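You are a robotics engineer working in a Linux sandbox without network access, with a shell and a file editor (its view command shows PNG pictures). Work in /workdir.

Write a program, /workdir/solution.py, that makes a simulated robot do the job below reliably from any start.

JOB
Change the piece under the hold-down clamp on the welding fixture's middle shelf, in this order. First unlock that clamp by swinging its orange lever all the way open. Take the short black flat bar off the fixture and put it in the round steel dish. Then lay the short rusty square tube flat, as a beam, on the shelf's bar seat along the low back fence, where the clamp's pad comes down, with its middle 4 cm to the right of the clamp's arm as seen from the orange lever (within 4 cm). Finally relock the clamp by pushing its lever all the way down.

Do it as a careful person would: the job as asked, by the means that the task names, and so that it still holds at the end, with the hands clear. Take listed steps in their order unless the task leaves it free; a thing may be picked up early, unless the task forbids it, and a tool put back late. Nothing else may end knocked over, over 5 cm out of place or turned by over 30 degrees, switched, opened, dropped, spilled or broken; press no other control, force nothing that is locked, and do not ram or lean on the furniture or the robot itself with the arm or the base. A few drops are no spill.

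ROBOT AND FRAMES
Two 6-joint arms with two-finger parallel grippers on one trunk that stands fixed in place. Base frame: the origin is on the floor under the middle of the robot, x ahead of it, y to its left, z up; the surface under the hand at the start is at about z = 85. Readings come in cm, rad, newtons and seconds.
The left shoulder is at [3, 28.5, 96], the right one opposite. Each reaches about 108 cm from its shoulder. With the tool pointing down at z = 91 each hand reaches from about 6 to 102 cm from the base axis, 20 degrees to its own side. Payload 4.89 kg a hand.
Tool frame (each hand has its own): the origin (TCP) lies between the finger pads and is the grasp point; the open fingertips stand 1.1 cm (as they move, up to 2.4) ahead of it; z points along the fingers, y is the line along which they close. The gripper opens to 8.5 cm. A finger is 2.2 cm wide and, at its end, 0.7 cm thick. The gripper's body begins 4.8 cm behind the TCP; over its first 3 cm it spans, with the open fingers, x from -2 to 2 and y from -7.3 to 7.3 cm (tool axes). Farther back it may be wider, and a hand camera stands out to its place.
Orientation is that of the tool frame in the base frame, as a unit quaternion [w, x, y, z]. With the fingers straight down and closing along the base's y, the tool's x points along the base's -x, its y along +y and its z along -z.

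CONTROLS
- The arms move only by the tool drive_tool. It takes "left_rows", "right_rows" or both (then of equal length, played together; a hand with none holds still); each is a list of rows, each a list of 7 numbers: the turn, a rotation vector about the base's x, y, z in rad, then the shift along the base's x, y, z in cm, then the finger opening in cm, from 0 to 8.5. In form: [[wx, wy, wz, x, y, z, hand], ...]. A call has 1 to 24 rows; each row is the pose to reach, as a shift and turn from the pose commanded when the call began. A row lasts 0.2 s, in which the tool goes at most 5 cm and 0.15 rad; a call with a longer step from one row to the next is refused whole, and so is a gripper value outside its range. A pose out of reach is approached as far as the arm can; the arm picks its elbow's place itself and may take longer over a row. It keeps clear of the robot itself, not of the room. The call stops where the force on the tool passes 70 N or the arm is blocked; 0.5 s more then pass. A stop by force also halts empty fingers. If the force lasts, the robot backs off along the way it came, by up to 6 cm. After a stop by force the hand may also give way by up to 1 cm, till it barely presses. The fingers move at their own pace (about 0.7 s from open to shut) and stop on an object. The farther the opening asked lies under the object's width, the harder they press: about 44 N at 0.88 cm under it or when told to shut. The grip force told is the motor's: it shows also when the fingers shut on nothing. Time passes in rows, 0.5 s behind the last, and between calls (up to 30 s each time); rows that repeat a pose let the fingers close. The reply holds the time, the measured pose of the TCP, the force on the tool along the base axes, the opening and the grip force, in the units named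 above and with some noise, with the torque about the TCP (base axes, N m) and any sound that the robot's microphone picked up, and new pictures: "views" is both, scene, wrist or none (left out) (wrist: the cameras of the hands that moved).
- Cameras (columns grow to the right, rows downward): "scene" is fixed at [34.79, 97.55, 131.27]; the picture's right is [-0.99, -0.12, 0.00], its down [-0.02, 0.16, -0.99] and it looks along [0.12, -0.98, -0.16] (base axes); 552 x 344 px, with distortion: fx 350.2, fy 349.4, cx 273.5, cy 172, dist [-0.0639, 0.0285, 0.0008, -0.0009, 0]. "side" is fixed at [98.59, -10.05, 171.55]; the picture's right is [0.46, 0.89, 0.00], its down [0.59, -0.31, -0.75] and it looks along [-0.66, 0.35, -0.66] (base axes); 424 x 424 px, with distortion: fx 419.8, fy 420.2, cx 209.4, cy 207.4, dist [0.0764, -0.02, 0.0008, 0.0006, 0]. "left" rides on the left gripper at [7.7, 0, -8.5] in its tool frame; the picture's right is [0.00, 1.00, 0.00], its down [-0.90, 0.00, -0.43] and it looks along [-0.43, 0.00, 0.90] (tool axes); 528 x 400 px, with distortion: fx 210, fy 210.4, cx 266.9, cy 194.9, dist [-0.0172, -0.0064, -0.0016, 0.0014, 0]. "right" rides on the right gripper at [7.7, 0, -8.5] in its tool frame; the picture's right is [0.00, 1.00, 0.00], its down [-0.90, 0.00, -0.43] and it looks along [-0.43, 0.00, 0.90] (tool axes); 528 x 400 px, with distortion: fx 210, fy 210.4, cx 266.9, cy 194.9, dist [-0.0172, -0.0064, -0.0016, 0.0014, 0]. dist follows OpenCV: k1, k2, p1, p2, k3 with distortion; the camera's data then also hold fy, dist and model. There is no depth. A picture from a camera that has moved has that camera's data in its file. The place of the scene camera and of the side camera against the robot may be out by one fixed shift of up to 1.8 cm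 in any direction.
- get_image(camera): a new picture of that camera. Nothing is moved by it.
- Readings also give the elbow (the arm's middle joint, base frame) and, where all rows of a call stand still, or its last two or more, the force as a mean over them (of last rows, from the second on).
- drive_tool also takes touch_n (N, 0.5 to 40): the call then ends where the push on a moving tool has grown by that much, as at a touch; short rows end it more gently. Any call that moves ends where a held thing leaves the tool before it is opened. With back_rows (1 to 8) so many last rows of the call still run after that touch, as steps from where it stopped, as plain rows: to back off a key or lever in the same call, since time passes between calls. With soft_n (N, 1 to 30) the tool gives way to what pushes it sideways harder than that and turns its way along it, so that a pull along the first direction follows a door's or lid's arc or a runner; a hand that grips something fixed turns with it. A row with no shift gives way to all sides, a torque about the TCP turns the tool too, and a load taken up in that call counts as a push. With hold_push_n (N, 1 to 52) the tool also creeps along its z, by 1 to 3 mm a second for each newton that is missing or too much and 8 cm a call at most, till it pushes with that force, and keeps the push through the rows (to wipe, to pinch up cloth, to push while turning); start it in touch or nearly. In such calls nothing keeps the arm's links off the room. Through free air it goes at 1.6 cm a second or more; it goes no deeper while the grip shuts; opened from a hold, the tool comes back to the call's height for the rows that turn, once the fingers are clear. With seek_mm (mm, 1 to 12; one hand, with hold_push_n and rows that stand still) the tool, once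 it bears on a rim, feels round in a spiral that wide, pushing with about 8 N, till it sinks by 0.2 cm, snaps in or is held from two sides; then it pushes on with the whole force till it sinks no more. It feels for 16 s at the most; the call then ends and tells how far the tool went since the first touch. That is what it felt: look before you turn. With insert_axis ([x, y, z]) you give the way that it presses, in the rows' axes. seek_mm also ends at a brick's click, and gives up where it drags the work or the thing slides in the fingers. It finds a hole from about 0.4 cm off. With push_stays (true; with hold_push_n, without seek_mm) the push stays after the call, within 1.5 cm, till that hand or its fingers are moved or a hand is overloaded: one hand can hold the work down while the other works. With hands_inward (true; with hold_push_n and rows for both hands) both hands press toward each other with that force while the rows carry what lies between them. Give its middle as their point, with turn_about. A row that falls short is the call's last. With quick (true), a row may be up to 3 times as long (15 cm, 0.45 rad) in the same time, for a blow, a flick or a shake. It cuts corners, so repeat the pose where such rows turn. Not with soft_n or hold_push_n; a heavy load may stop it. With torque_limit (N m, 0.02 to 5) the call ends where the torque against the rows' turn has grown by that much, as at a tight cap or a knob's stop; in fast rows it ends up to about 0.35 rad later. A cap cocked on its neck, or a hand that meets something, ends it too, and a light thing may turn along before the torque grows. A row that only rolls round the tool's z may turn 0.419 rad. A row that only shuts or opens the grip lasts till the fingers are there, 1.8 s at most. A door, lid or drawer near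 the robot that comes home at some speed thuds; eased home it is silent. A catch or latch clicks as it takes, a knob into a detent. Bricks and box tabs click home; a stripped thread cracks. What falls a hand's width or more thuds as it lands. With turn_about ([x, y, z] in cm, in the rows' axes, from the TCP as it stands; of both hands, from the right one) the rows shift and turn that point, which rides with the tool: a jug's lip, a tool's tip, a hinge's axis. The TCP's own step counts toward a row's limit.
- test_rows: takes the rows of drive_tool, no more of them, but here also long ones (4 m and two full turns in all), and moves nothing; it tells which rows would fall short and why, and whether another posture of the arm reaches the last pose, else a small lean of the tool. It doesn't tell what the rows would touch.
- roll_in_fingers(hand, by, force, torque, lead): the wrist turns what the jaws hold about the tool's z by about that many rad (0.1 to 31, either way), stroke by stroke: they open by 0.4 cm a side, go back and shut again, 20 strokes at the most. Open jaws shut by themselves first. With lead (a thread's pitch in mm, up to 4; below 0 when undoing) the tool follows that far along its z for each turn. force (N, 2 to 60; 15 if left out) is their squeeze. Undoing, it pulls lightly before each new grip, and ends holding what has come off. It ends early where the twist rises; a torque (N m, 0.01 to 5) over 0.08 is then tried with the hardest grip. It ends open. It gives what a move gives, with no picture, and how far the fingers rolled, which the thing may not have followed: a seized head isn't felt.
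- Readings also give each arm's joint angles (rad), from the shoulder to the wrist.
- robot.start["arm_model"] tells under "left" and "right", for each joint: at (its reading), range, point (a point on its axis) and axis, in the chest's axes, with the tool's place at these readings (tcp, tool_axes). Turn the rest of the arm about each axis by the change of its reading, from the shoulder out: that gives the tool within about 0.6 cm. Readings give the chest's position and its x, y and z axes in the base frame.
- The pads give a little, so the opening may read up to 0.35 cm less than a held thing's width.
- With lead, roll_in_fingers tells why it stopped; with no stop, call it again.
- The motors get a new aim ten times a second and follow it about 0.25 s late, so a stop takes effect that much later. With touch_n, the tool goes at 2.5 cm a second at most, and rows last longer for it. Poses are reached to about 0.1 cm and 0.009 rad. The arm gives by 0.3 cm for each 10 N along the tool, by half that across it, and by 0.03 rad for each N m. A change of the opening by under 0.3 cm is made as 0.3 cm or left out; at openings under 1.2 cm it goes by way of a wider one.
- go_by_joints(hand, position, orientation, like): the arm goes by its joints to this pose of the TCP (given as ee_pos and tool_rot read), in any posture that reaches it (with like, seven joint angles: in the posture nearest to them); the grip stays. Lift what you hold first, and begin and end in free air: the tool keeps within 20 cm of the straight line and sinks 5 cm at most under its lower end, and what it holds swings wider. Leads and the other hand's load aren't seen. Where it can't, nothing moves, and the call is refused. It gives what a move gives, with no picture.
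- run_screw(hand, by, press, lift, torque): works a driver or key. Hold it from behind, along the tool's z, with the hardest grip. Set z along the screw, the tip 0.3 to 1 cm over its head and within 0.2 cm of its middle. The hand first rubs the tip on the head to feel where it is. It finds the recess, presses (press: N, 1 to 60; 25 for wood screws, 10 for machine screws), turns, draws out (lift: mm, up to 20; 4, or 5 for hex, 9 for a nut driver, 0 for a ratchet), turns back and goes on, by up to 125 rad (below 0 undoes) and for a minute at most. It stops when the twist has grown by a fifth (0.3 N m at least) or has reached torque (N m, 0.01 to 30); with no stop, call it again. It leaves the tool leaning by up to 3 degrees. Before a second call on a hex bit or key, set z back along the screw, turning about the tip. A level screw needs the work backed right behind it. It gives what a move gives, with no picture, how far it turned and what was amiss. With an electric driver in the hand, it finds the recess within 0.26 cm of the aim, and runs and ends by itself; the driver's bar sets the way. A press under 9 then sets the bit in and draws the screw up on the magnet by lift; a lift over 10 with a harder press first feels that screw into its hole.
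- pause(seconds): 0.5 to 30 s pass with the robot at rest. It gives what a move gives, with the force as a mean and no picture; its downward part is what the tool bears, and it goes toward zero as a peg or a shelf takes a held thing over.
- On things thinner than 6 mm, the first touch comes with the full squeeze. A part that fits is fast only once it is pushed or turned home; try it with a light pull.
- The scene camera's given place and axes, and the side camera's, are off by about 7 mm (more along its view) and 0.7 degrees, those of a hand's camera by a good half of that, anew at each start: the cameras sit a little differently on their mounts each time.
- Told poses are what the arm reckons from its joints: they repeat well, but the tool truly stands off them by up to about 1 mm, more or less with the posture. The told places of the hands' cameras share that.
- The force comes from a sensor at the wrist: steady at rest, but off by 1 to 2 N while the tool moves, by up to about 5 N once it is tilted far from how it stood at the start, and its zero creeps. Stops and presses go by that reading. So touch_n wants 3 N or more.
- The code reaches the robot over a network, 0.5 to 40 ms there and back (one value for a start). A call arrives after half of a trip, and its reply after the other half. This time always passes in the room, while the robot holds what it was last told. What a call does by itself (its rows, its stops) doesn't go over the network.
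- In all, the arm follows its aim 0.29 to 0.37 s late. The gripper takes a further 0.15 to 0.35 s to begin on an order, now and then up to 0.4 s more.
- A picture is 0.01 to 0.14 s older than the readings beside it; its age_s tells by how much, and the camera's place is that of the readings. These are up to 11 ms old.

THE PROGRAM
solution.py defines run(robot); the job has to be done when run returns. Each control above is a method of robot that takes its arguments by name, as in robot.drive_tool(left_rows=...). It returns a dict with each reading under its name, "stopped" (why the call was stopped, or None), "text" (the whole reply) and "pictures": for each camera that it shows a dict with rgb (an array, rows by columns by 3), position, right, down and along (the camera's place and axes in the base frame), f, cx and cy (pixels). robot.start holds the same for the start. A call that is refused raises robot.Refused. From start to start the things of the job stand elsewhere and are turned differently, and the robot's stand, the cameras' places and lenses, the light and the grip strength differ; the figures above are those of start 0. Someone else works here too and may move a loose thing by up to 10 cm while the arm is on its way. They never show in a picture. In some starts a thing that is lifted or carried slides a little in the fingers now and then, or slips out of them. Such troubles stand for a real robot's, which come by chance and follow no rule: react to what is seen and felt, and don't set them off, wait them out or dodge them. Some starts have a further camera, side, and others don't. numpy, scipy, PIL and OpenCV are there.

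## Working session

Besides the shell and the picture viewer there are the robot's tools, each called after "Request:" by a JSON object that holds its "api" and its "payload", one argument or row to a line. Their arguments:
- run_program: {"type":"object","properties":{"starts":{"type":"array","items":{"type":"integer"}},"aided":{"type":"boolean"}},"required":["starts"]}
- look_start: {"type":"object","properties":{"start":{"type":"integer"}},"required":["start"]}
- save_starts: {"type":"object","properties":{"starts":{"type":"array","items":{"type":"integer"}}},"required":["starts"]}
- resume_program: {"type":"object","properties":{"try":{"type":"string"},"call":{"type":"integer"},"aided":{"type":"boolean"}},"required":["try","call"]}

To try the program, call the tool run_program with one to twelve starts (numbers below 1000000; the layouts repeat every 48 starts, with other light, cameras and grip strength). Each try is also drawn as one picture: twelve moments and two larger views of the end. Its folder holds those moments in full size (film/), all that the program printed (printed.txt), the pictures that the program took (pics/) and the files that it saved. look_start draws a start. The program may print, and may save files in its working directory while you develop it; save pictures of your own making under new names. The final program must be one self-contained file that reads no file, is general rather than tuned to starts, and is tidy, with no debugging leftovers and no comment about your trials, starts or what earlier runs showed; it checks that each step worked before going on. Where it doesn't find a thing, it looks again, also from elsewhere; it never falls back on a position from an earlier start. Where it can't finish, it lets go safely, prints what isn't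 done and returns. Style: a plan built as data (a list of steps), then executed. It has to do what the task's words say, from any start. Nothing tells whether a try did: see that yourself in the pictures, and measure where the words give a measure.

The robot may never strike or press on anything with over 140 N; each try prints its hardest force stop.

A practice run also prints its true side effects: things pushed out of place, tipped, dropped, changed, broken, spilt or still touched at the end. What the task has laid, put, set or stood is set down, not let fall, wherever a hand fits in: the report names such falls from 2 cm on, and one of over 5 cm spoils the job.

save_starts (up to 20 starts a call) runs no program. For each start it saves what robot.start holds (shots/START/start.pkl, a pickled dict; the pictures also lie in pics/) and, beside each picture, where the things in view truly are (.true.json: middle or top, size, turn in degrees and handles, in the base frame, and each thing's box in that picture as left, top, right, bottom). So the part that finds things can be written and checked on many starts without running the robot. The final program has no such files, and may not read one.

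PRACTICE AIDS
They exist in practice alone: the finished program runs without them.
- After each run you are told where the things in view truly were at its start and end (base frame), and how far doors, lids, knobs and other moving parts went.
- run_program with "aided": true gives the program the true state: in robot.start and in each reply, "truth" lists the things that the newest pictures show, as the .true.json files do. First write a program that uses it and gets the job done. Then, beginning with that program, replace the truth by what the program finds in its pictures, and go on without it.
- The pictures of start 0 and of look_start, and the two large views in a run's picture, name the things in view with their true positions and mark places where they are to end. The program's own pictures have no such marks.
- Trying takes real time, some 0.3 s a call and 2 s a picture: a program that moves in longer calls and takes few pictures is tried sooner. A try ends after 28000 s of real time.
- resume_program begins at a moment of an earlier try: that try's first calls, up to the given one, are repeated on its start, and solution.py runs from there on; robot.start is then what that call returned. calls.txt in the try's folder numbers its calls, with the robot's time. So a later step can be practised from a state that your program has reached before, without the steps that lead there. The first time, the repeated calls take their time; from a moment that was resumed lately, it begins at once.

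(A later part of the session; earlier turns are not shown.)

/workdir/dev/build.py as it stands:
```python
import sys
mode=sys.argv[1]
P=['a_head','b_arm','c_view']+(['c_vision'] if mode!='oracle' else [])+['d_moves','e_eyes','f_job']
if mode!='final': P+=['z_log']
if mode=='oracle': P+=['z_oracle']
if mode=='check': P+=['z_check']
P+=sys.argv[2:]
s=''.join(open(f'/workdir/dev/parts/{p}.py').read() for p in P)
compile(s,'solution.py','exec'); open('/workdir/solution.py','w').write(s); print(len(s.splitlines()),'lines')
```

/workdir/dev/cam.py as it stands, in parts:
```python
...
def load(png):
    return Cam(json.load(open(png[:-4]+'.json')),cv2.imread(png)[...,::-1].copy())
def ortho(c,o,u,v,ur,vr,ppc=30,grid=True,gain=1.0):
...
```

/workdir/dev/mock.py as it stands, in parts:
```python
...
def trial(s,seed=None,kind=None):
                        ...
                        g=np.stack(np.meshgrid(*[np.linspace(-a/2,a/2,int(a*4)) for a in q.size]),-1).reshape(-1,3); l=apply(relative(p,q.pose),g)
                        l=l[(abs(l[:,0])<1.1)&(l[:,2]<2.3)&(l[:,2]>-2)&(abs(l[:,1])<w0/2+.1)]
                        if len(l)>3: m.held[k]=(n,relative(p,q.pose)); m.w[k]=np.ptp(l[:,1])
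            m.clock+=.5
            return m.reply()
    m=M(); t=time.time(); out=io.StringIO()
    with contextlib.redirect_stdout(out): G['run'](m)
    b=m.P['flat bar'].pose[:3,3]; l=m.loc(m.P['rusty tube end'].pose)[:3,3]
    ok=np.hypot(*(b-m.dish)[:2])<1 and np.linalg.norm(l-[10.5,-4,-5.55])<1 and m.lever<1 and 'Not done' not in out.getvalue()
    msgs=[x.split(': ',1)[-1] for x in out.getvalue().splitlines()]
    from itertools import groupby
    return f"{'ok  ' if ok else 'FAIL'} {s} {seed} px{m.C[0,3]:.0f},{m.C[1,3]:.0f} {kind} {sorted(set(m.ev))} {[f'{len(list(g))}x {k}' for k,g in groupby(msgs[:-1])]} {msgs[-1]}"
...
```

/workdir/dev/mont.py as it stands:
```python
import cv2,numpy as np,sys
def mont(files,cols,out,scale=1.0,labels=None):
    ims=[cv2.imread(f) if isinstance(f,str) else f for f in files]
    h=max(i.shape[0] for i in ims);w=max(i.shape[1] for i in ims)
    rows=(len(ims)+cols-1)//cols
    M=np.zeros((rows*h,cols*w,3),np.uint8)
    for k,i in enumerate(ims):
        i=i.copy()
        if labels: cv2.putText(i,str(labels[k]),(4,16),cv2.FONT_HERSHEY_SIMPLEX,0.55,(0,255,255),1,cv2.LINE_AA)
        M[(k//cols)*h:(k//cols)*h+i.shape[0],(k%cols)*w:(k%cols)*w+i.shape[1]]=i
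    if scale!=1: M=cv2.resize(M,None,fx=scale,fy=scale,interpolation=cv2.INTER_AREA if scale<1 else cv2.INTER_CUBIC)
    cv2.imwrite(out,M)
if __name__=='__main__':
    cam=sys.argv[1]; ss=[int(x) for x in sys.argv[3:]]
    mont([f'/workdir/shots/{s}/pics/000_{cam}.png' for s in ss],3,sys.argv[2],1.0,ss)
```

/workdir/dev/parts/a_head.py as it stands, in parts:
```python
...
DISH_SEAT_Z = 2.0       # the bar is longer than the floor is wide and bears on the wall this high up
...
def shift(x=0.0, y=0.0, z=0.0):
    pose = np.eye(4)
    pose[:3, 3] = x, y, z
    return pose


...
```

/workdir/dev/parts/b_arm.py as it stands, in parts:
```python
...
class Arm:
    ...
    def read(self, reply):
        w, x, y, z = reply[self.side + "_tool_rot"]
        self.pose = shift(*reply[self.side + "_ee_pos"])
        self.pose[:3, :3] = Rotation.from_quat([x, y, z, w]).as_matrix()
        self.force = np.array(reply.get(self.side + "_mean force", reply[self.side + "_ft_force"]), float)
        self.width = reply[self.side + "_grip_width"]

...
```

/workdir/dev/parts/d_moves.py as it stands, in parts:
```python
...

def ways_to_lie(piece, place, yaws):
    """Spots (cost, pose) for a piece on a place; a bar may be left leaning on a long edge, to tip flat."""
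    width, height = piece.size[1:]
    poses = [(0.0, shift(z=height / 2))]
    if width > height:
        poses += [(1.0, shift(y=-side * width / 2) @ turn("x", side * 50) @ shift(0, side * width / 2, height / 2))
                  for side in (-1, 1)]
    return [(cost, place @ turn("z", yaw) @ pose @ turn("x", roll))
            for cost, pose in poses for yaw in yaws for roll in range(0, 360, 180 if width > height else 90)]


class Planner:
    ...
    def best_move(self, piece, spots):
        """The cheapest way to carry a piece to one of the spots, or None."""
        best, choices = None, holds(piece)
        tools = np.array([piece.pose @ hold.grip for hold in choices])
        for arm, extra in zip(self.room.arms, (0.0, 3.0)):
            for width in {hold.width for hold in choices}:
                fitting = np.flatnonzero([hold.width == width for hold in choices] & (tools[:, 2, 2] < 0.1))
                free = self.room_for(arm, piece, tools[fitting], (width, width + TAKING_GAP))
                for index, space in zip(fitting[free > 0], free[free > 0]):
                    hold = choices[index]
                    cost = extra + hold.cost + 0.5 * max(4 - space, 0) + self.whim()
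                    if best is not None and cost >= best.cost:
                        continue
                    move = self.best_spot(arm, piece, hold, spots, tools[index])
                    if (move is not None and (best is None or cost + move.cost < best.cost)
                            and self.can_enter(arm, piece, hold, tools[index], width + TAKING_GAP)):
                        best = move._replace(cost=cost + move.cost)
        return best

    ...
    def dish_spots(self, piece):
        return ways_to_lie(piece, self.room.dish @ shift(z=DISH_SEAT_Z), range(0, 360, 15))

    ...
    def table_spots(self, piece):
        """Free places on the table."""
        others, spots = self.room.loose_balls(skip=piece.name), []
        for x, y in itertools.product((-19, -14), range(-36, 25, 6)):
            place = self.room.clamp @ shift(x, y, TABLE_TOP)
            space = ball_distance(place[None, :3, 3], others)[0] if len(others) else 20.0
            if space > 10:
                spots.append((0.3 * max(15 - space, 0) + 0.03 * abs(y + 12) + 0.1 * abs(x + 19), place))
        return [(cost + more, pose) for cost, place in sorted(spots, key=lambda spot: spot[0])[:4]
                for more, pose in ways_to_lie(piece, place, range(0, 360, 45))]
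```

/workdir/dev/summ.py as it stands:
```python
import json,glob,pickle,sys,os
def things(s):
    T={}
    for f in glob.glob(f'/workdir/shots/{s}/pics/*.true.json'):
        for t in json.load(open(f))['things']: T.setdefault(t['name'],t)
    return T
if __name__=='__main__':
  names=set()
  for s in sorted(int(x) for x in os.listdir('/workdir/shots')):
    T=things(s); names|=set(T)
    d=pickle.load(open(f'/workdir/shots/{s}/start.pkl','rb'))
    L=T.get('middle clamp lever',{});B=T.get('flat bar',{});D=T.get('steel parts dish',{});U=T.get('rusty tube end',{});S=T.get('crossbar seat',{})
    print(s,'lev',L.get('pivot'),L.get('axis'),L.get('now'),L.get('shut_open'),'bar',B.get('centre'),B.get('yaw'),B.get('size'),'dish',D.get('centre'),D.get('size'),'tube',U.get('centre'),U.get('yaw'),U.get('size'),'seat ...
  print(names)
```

```bash
cd /workdir; python - <<'E'
p='dev/parts/d_moves.py'; s=open(p).read()
s=s.replace("def ways_to_lie(piece, place, yaws):","def ways_to_lie(piece, place, yaws, lean=50):")
s=s.replace("side * 50","side * lean")
s=s.replace("shift(z=DISH_SEAT_Z), range(0, 360, 15))","shift(z=DISH_SEAT_Z), range(0, 360, 15), lean=58)")
s=s.replace("key=lambda spot: spot[0])[:4]","key=lambda spot: spot[0])[:8]").replace("0.3 * max(15 - space, 0)","0.3 * max(13 - space, 0)")
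s=s.replace("zip(self.room.arms, (0.0, 3.0)):\n            free = np.min","zip(self.room.arms, (0.0, 10.0)):\n            free = np.min")
open(p,'w').write(s)
E
export OMP_NUM_THREADS=1 OPENBLAS_NUM_THREADS=1; time timeout 550 python dev/mock.py none 0 3 13 5 18 6 40 | cut -c1-250; grep -h "PUSH\|LIFT" /tmp/mock_{3,13,5}_0.txt | cut -c1-170;  grep -h route /tmp/mock_3_0.txt; python dev/build.py oracle
```

```text
FAIL 3 0 px85,14 None [] [] clock 266.6999999999946 calls 120 cpu 12.6
FAIL 13 0 px70,9 None ['short'] [] clock 272.59999999999434 calls 123 cpu 17.1
FAIL 5 0 px75,14 None [] [] clock 265.49999999999466 calls 120 cpu 12.9
FAIL 18 0 px80,29 None [] [] clock 273.49999999999426 calls 122 cpu 12.2
FAIL 6 0 px80,19 None [] [] clock 284.8999999999938 calls 124 cpu 14.8
FAIL 40 0 px85,14 None [] [] clock 269.5999999999944 calls 119 cpu 13.8
    PUSH flat bar [ 9.1 -3.8 -6.2] -2.8 ('left', 'z', array([ 0.48, -0.84, -0.26]), 'x', array([ 0.13, -0.22,  0.97]))
    LIFT flat bar [ 9.1 -6.1 -6.2] left grip [-5.    2.36 -0.  ] z [ 0.45 -0.89  0.  ] spot [-18.61 -23.89 -30.43]
    LIFT square tube [-14.5    0.9  -32.85] left grip [ 4.5  -0.    1.58] z [-0.39  0.   -0.92] spot [10.48 -6.2  -5.55]
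    PUSH square tube [10.62 -6.2  -5.55] 2.2 ('right', 'z', array([ 0.43,  0.75, -0.5 ]), 'x', array([-0.87,  0.5 , -0.  ]))
    PUSH flat bar [ 9.1 -3.8 -6.2] -2.8 ('left', 'z', array([ 0.43, -0.75, -0.5 ]), 'x', array([ 0.87,  0.5 , -0.  ]))
    LIFT flat bar [ 9.1 -6.6 -6.2] left grip [-5.    2.37 -0.  ] z [ 0.39 -0.92  0.  ] spot [-19.37 -19.19 -30.43]
    LIFT square tube [-17.3    8.4  -32.85] left grip [-4.5   0.    1.58] z [ 0.39  0.   -0.92] spot [10.48 -6.2  -5.55]
    PUSH square tube [10.62 -6.2  -5.55] 2.2 ('left', 'z', array([ 0.66,  0.56, -0.5 ]), 'x', array([0.38, 0.32, 0.87]))
    PUSH flat bar [ 9.1 -3.8 -6.2] -2.8 ('left', 'z', array([ 0.48, -0.84, -0.26]), 'x', array([ 0.13, -0.22,  0.97]))
    LIFT flat bar [ 9.1 -6.1 -6.2] left grip [-5.    2.36 -0.  ] z [ 0.45 -0.89  0.  ] spot [-15.51 -44.91 -30.43]
    LIFT square tube [-16.8    5.7  -32.85] left grip [ 4.5  -0.    1.58] z [-0.39  0.   -0.92] spot [10.48 -6.2  -5.55]
    PUSH square tube [10.62 -6.2  -5.55] 2.2 ('left', 'z', array([ 0.66,  0.56, -0.5 ]), 'x', array([0.38, 0.32, 0.87]))
    route [[-5, -1, 8], [-6, 2, 6], [-18, 0, -1]]
    route [[-13, -5, 15], [-8, -6, 13], [-1, -5, 12]]
    route [[-1, -5, 12], [-1, -4, 14], [-4, 2, 19], [-15, 10, 8], [6, 12, -3]]
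    route [[6, 8, -3], [-3, 10, 3], [-33, -8, 15], [2, -6, 7]]
    route [[2, -6, 7], [-5, -19, -1], [1, -14, -6]]
    route [[0, -16, -4], [-12, -22, -7], [-23, -27, -19]]
    route [[-14, 5, -22], [-13, -9, -10], [-9, -13, -9], [-6, -15, -8], [1, -19, -5], [2, -15, -3]]
    route [[4, -14, -6], [-4, -14, 1], [-4, -7, 9]]
    route [[-4, -7, 9], [-28, 4, 13], [-52, 34, 15]]
    route [[-52, 34, 15], [-27, 0, 6], [1, -9, 5]]
    route [[1, -9, 5], [-17, -10, 16], [-10, 0, 14]]
1228 lines
real	0m48.175s
user	1m22.821s
sys	0m1.695s
```

```bash
cd /workdir; sed -i 's/(b-m.dish)\[:2\])<1 /(b-m.dish)[:2])<1.6 /' dev/mock.py; export OMP_NUM_THREADS=1 OPENBLAS_NUM_THREADS=1; (python dev/mock.py 0 1 > /tmp/m_bar.txt 2>&1; python dev/mock.py any 2 > /tmp/m_any.txt 2>&1 ) &
sleep 1
```

```text
(no output)
```

Request:
{"api": "run_program", "payload": {
  "starts": [3,13,5,18],
  "aided": true
}}

```text
start 3: the program ran to its end; ended at 357 s after 136 calls; force stops 0; side effects: none; picture: runs/014_start3/film.png
truly, at the start (base frame, cm): middle clamp lever middle [77.8, 13.8, 116.8], turned to -0.0 degrees (shut 0.0, open 58.0); flat bar middle [94.0, 10.0, 112.9], turned -90.0 degrees; steel parts dish middle [65.4, -9.2, 87.1], turned 141.0 degrees; rusty tube end middle [70.4, 14.7, 86.3], turned 80.0 degrees; crossbar seat top [95.4, 15.1, 112.3], turned -90.0 degrees
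truly, at the end (base frame, cm): middle clamp lever middle [77.8, 13.8, 116.8], turned to -0.0 degrees (shut 0.0, open 58.0); flat bar middle [65.3, -9.1, 87.2], turned -127.0 degrees; steel parts dish middle [65.4, -9.1, 87.1], turned 141.0 degrees; rusty tube end middle [95.4, 9.3, 113.6], turned -90.0 degrees; crossbar seat top [95.4, 15.1, 112.3], turned -90.0 degrees
truly, parts that move: middle clamp lever turns from 0 (shut) to 58 (open) degrees: -0 at the start, -0 to 58 on the way, -0 at the end; middle clamp bar turns from -1 (shut) to 82 (open) degrees: -0 at the start, -0 to 79.8 on the way, 0 at the end; right clamp bar turns from -1 (shut) to 82 (open) degrees: 0 at the start, 0 to 0 on the way, -0 at the end; right push clamp plunger slides from -1 (shut) to 14 (open) mm: 0 at the start, 0 to 0 on the way, -0 at the end; right push clamp lever turns from 0 (shut) to 98 (open) degrees: 0 at the start, 0 to 0 on the way, 0 at the end; right clamp lever turns from 0 (shut) to 58 (open) degrees: -0 at the start, -0 to -0 on the way, 0 at the end; left clamp bar turns from -1 (shut) to 82 (open) degrees: 0 at the start, 0 to 0 on the way, -0 at the end; left push clamp lever turns from 0 (shut) to 98 (open) degrees: 98 at the start, 98 to 98 on the way, 98 at the end
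clock 356.7 calls 136 cpu 14.7

start 13: the program ran to its end; ended at 320 s after 126 calls; force stops 0; side effects: none; picture: runs/014_start13/film.png
truly, at the start (base frame, cm): middle clamp lever middle [62.8, 8.8, 116.8], turned to -0.0 degrees (shut 0.0, open 58.0); flat bar middle [79.0, 5.0, 112.9], turned -90.0 degrees; steel parts dish middle [49.9, -9.3, 87.1], turned -126.0 degrees; rusty tube end middle [52.6, 17.2, 86.3], turned 0.0 degrees; crossbar seat top [80.4, 10.1, 112.3], turned -90.0 degrees; right clamp bar middle [76.3, -21.0, 138.7], turned to 0.0 degrees (shut -1.0, open 82.0)
truly, at the end (base frame, cm): middle clamp lever middle [62.8, 8.8, 116.8], turned to -0.0 degrees (shut 0.0, open 58.0); flat bar middle [49.8, -9.1, 87.2], turned -143.0 degrees; steel parts dish middle [49.9, -9.3, 87.1], turned -126.0 degrees; rusty tube end middle [80.4, 4.1, 113.6], turned 90.0 degrees; crossbar seat top [80.4, 10.1, 112.3], turned -90.0 degrees; left clamp bar middle [76.3, 41.2, 138.1], turned to -0.0 degrees (shut -1.0, open 82.0); left push clamp lever middle [77.1, 43.6, 133.6], turned to 98.0 degrees (shut 0.0, open 98.0)
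truly, parts that move: middle clamp lever turns from 0 (shut) to 58 (open) degrees: -0 at the start, -0 to 57.9 on the way, -0 at the end; right clamp bar turns from -1 (shut) to 82 (open) degrees: 0 at the start, 0 to 0 on the way, -0 at the end; middle clamp bar turns from -1 (shut) to 82 (open) degrees: -0 at the start, -0 to 79.6 on the way, 0 at the end; right clamp lever turns from 0 (shut) to 58 (open) degrees: -0 at the start, -0 to -0 on the way, 0 at the end; left clamp bar turns from -1 (shut) to 82 (open) degrees: 0 at the start, 0 to 0 on the way, -0 at the end; left push clamp lever turns from 0 (shut) to 98 (open) degrees: 98 at the start, 98 to 98 on the way, 98 at the end; left clamp lever turns from 0 (shut) to 58 (open) degrees: 0 at the start, 0 to 0 on the way, 0 at the end; torch trigger slides from 0 (shut) to 5 (open) mm: -0 at the start, -0 to -0 on the way, -0 at the end
clock 319.6 calls 126 cpu 16.5

start 5: the program ran to its end; ended at 304 s after 122 calls; force stops 0; side effects: none; picture: runs/014_start5/film.png
truly, at the start (base frame, cm): middle clamp lever middle [67.8, 13.8, 116.8], turned to -0.0 degrees (shut 0.0, open 58.0); flat bar middle [84.0, 10.0, 112.9], turned -90.0 degrees; steel parts dish middle [58.5, -32.0, 87.1], turned -109.0 degrees; rusty tube end middle [58.1, 19.5, 86.3], turned 162.0 degrees; crossbar seat top [85.4, 15.1, 112.3], turned -90.0 degrees; right clamp bar middle [81.3, -16.0, 138.7], turned to 0.0 degrees (shut -1.0, open 82.0)
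truly, at the end (base frame, cm): middle clamp lever middle [67.8, 13.8, 116.8], turned to -0.0 degrees (shut 0.0, open 58.0); flat bar middle [58.2, -32.2, 87.3], turned 129.0 degrees; steel parts dish middle [58.5, -32.0, 87.1], turned -109.0 degrees; rusty tube end middle [85.4, 9.5, 113.6], turned -90.0 degrees; crossbar seat top [85.4, 15.1, 112.3], turned -90.0 degrees
truly, parts that move: middle clamp lever turns from 0 (shut) to 58 (open) degrees: -0 at the start, -0 to 57.9 on the way, -0 at the end; right clamp bar turns from -1 (shut) to 82 (open) degrees: 0 at the start, 0 to 0 on the way, -0 at the end; middle clamp bar turns from -1 (shut) to 82 (open) degrees: -0 at the start, -0 to 79.7 on the way, 0 at the end; right push clamp lever turns from 0 (shut) to 98 (open) degrees: 0 at the start, 0 to 0 on the way, 0 at the end; right push clamp plunger slides from -1 (shut) to 14 (open) mm: 0 at the start, 0 to 0 on the way, 0 at the end; right clamp lever turns from 0 (shut) to 58 (open) degrees: -0 at the start, -0 to -0 on the way, 0 at the end; left clamp bar turns from -1 (shut) to 82 (open) degrees: 0 at the start, 0 to 0 on the way, -0 at the end; left push clamp lever turns from 0 (shut) to 98 (open) degrees: 98 at the start, 98 to 98 on the way, 98 at the end
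clock 303.6 calls 122 cpu 12.8

start 18: the program ran to its end; ended at 329 s after 128 calls; force stops 0; side effects: none; picture: runs/014_start18/film.png
truly, at the start (base frame, cm): middle clamp lever middle [72.8, 28.8, 116.8], turned to -0.0 degrees (shut 0.0, open 58.0); flat bar middle [89.0, 25.0, 112.9], turned -90.0 degrees; steel parts dish middle [58.7, -14.7, 87.1], turned -164.0 degrees; rusty tube end middle [60.1, 21.8, 86.3], turned 63.0 degrees; crossbar seat top [90.4, 30.1, 112.3], turned -90.0 degrees
truly, at the end (base frame, cm): middle clamp lever middle [72.8, 28.8, 116.8], turned to -0.0 degrees (shut 0.0, open 58.0); flat bar middle [58.4, -15.0, 87.3], turned 148.0 degrees; steel parts dish middle [58.7, -14.7, 87.1], turned -164.0 degrees; rusty tube end middle [90.3, 24.6, 113.6], turned 92.0 degrees; crossbar seat top [90.4, 30.1, 112.3], turned -90.0 degrees
truly, parts that move: middle clamp lever turns from 0 (shut) to 58 (open) degrees: -0 at the start, -0 to 58 on the way, -0 at the end; middle clamp bar turns from -1 (shut) to 82 (open) degrees: -0 at the start, -0 to 79.8 on the way, 0 at the end; right clamp bar turns from -1 (shut) to 82 (open) degrees: 0 at the start, 0 to 0 on the way, -0 at the end; right push clamp lever turns from 0 (shut) to 98 (open) degrees: 0 at the start, 0 to 0 on the way, 0 at the end; right clamp lever turns from 0 (shut) to 58 (open) degrees: -0 at the start, -0 to -0 on the way, 0 at the end; left clamp bar turns from -1 (shut) to 82 (open) degrees: 0 at the start, 0 to 0 on the way, -0 at the end; left push clamp plunger slides from -1 (shut) to 14 (open) mm: 12.1 at the start, 12.1 to 12.1 on the way, 12.1 at the end; left push clamp lever turns from 0 (shut) to 98 (open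) degrees: 98 at the start, 98 to 98 on the way, 98 at the end
Trying to put the flat bar in the dish: the hand touched something on its way to the flat bar.
clock 329.2 calls 128 cpu 15.0
```

```bash
cd /workdir; cat > dev/data.py <<'E'
import pickle,glob,sys,os,re,numpy as np,cv2
sys.path.insert(0,'/workdir/dev')
from mont import mont
np.set_printoptions(precision=2,suppress=True,linewidth=200)
def load_code(G,vision=True):
    for p in ['a_head','b_arm','c_view']+(['c_vision'] if vision else [])+['d_moves']:
        f=f'/workdir/dev/parts/{p}.py'; exec(compile(open(f).read(),f,'exec'),G)
def runs(pat='0'):
    return [d for d in sorted(glob.glob(f'/workdir/runs/{pat}*')) if glob.glob(d+'/view_*.pkl')]
def raw(d): return [pickle.load(open(f,'rb')) for f in sorted(glob.glob(d+'/view_*.pkl'))]
E
cat > /tmp/dbg2.py <<'E'
import sys; sys.path.insert(0,'/workdir/dev')
from data import *; from cam import *
ims=[];lab=[];seen=set()
for d in runs('01'):
    s=d.split('start')[1]
    if s in seen: continue
    V=raw(d); k=[v for v in V if 'rusty tube end' in v['truth'] and v['truth']['rusty tube end']['centre'][2]<87 and v['load'] is None]
    k=[v for v in k if v['call']>3]
    if len(k)<4: continue
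    seen.add(s)
    for v in k[:2]+k[-2:]:
        t=v['truth']['rusty tube end']; a=np.radians(t['yaw']); c=Cam(v['pic'])
        ims.append(ortho(c,[*t['centre'][:2],87.5],[np.cos(a),np.sin(a),0],[np.sin(a),-np.cos(a),0],(-10,10),(-6,6),ppc=12,grid=False,gain=1.3)); lab.append(f"{s}:{v['call']}")
mont(ims,8,'/workdir/dev/m1.png',labels=lab)
E
python /tmp/dbg2.py; grep -v "^ok" /tmp/m_bar.txt /tmp/m_any.txt | cut -c1-220; wc -l /tmp/m_bar.txt /tmp/m_any.txt
```

```text
/tmp/m_bar.txt:FAIL 28 1 px80,19 flat bar ['flat bar->[6.  0.8] 83'] ['1x put the flat bar in the dish; lay the tube on the bar seat; relock the middle clamp; take the hands away.'] clock 663.1000000000117 calls 242 cpu 
  46 /tmp/m_bar.txt
  46 totalgrep: /tmp/m_any.txt: No such file or directory
wc: /tmp/m_any.txt: No such file or directory
```

View /workdir/dev/m1.png

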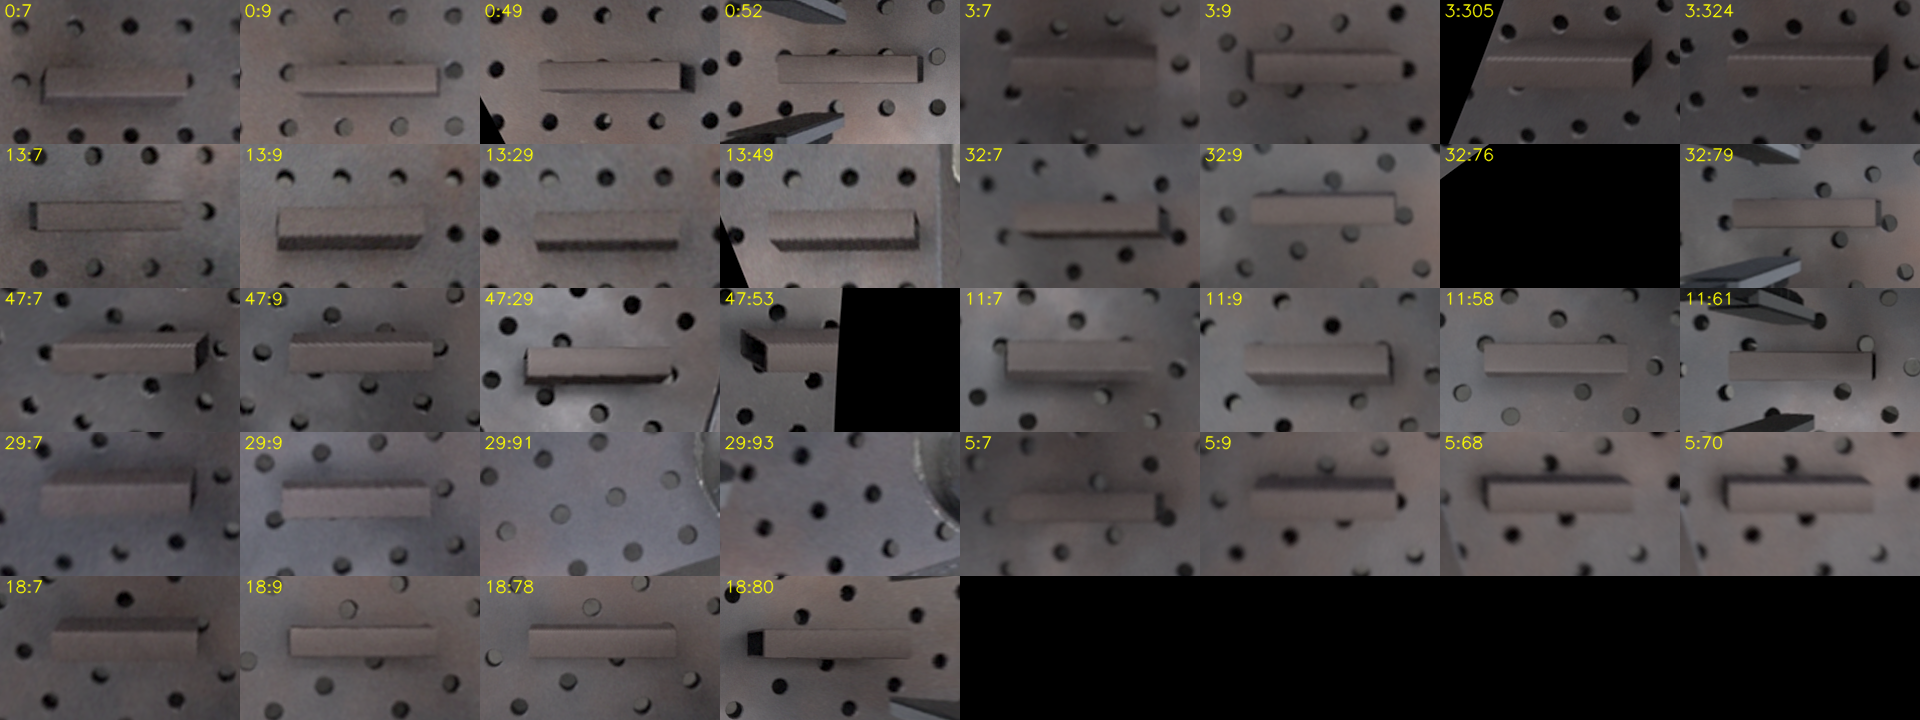

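```bash
cd /workdir; ls; ls dev dev/parts; wc -l dev/parts/*; cat dev/parts/a_head.py
```

```text
dev
pics
runs
shots
solution.py
start0
dev:
base.py
boxes.py
build.py
cam.py
data.py
kin.py
lv.py
m1.png
m2.png
m3.png
mock.py
mont.py
parts
s0_left.png
s0_right.png
s0_scene.png
s0_side.png
summ.py
t_kin.py
t_plan.py

dev/parts:
a_head.py
b_arm.py
c_view.py
d_moves.py
e_eyes.py
f_job.py
z_log.py
z_oracle.py
z_x.py
  120 dev/parts/a_head.py
  377 dev/parts/b_arm.py
   22 dev/parts/c_view.py
  188 dev/parts/d_moves.py
  130 dev/parts/e_eyes.py
  290 dev/parts/f_job.py
   67 dev/parts/z_log.py
   34 dev/parts/z_oracle.py
   12 dev/parts/z_x.py
 1240 total
"""Change the piece under the hold-down clamp on the welding fixture's middle shelf.

The job is the list PLAN at the end of this file.  Lengths are in cm and angles in degrees,
joint angles excepted; a pose is a 4 x 4 matrix in the base frame.  The clamp's frame has its
origin on the lever's pivot, x along the clamp's arm, y to the left and z up.  A piece's frame
has its origin in the piece's middle and x along its length.
"""
import itertools
from collections import namedtuple
from contextlib import suppress

import cv2
import numpy as np
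from scipy import ndimage
from scipy.optimize import least_squares
from scipy.spatial.distance import cdist
from scipy.spatial.transform import Rotation

# ------------------------------------------------------------------ the shapes of things

Piece = namedtuple("Piece", "name size pose")
BAR = Piece("flat bar", np.array([12.0, 3.2, 1.2]), None)
TUBE = Piece("square tube", np.array([12.0, 2.5, 2.5]), None)

TABLE_Z = 85.0
HOLE_PITCH, HOLE_RADIUS = 5.0, 0.8
DISH_RIM, DISH_HEIGHT, DISH_FLOOR, DISH_FLOOR_Z = 7.4, 4.2, 6.4, 0.2
DISH_SEAT_Z = 2.0       # the bar is longer than the floor is wide and bears on the wall this high up

# In the clamp's frame.
TABLE_TOP, TABLE_FRONT = -34.1, -30.0
SHELF_TOP, SHELF_FRONT, SHELF_BACK, SHELF_RIGHT, SHELF_LEFT = -6.8, -5.5, 15.0, -8.4, 6.2
FENCE_FACE, FENCE_RIGHT, FENCE_LEFT, FENCE_TOP = 11.85, -4.8, 7.4, -1.8
HANDLE_MIDDLE, HANDLE_SIZE = np.array([-9.1, 0.0, -2.7]), np.array([6.5, 1.2, 2.0])
LEVER_SHUT, LEVER_OPEN = 0.0, 58.0
TUBE_OFFSET = -4.0

# Boxes as (x from, x to, y from, y to, z from, z to).
FIXTURE_BOXES = [
    (-200, 200, -200, 200, -60, TABLE_TOP),
    (-0.3, 20, -44, 48.5, TABLE_TOP, -31.0),                                # base plate and bolts
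    (SHELF_FRONT, SHELF_BACK, SHELF_RIGHT - 0.25, SHELF_LEFT, -7.8, SHELF_TOP),
    (FENCE_FACE, 12.5, FENCE_RIGHT - 0.7, FENCE_LEFT, SHELF_TOP, FENCE_TOP),
    (-4.7, 3.3, -1.6, 1.6, SHELF_TOP, 1.0),                                 # the clamp's body
    (7, 12.5, -0.5, 5, TABLE_TOP, -7.8),                                    # the shelf's leg
    (-3.6, 23, -33, -20, -16, -14), (-3.9, 23, 20.5, 33.5, -16, -14),       # side shelves
    (8.5, 14, -29, -23.5, TABLE_TOP, -16), (8.5, 14, 25, 30.5, TABLE_TOP, -16),
    (9.5, 15, -40.5, -35, TABLE_TOP, 12), (9.5, 15, 40, 45.5, TABLE_TOP, 12),   # tall posts
    (7.5, 15, -50, -24, 11, 27), (7.5, 15, 26.5, 52, 11, 27),               # their heads
    (3.5, 8, -50, -24.5, 17, 22), (3, 8, 27, 52, 12.5, 22),                 # and clamps
    (-29, -15, -71, -57.5, TABLE_TOP, -27), (0, 45, -68, -53, TABLE_TOP, -28),  # spare stock
]
SHUT_CLAMP_BOXES = [(-12.4, -4, -0.7, 0.7, -3.8, -1.0), (1, 11.8, -1.2, 1.2, -4.5, 1.5)]
OPEN_CLAMP_BOXES = [(-10, -5.5, -0.7, 0.7, 4.5, 10), (-7.5, 0, -1.5, 1.5, -1, 5.5),
                    (-0.5, 4.5, -1.2, 1.2, -2, 9), (0, 7.5, -1.0, 1.0, 5, 9)]
MAST_BOXES = [(-12, 3, -5, 5, 60, 150), (-12, 10, -10, 10, 138, 162)]       # in the base frame


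class Trouble(Exception):
    """Something did not go as meant; the step it happened in may be tried again."""


class NoWay(Trouble):
    """No free way was found for an arm, and it has not moved."""


# ------------------------------------------------------------------ poses

def shift(x=0.0, y=0.0, z=0.0):
    pose = np.eye(4)
    pose[:3, 3] = x, y, z
    return pose


def turn(axis, degrees):
    pose = np.eye(4)
    pose[:3, :3] = Rotation.from_euler(axis, degrees, degrees=True).as_matrix()
    return pose


def apply(pose, points):
    """Points (n x 3) carried by one pose or by a stack of poses."""
    return np.asarray(points, float) @ np.swapaxes(pose[..., :3, :3], -1, -2) + pose[..., None, :3, 3]


def relative(frame, pose):
    return np.linalg.inv(frame) @ pose


def heading(pose):
    return np.degrees(np.arctan2(pose[1, 0], pose[0, 0]))


def gap(first, second):
    """Distance and angle between two poses, or between two stacks of them."""
    cosine = (np.sum(first[..., :3, :3] * second[..., :3, :3], axis=(-1, -2)) - 1) / 2
    return (np.linalg.norm(first[..., :3, 3] - second[..., :3, 3], axis=-1),
            np.degrees(np.arccos(np.clip(cosine, -1, 1))))


def between(first, second, shares):
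    """Poses on the straight way from one pose to another."""
    shares = np.asarray(shares, float)[:, None]
    spin = Rotation.from_matrix(second[:3, :3] @ first[:3, :3].T).as_rotvec()
    poses = np.tile(np.eye(4), (len(shares), 1, 1))
    poses[:, :3, :3] = Rotation.from_rotvec(shares * spin).as_matrix() @ first[:3, :3]
    poses[:, :3, 3] = first[:3, 3] + shares * (second[:3, 3] - first[:3, 3])
    return poses


def corners(piece):
    return apply(piece.pose, list(itertools.product(*zip(-piece.size / 2, piece.size / 2))))


def resting(piece, pose, floor):
    """The pose, raised or lowered until the piece's lowest corner is at the height floor."""
    return shift(z=floor - corners(piece._replace(pose=pose))[:, 2].min()) @ pose


DOWN = turn("y", 180)       # fingers down, the camera looking ahead along x
```

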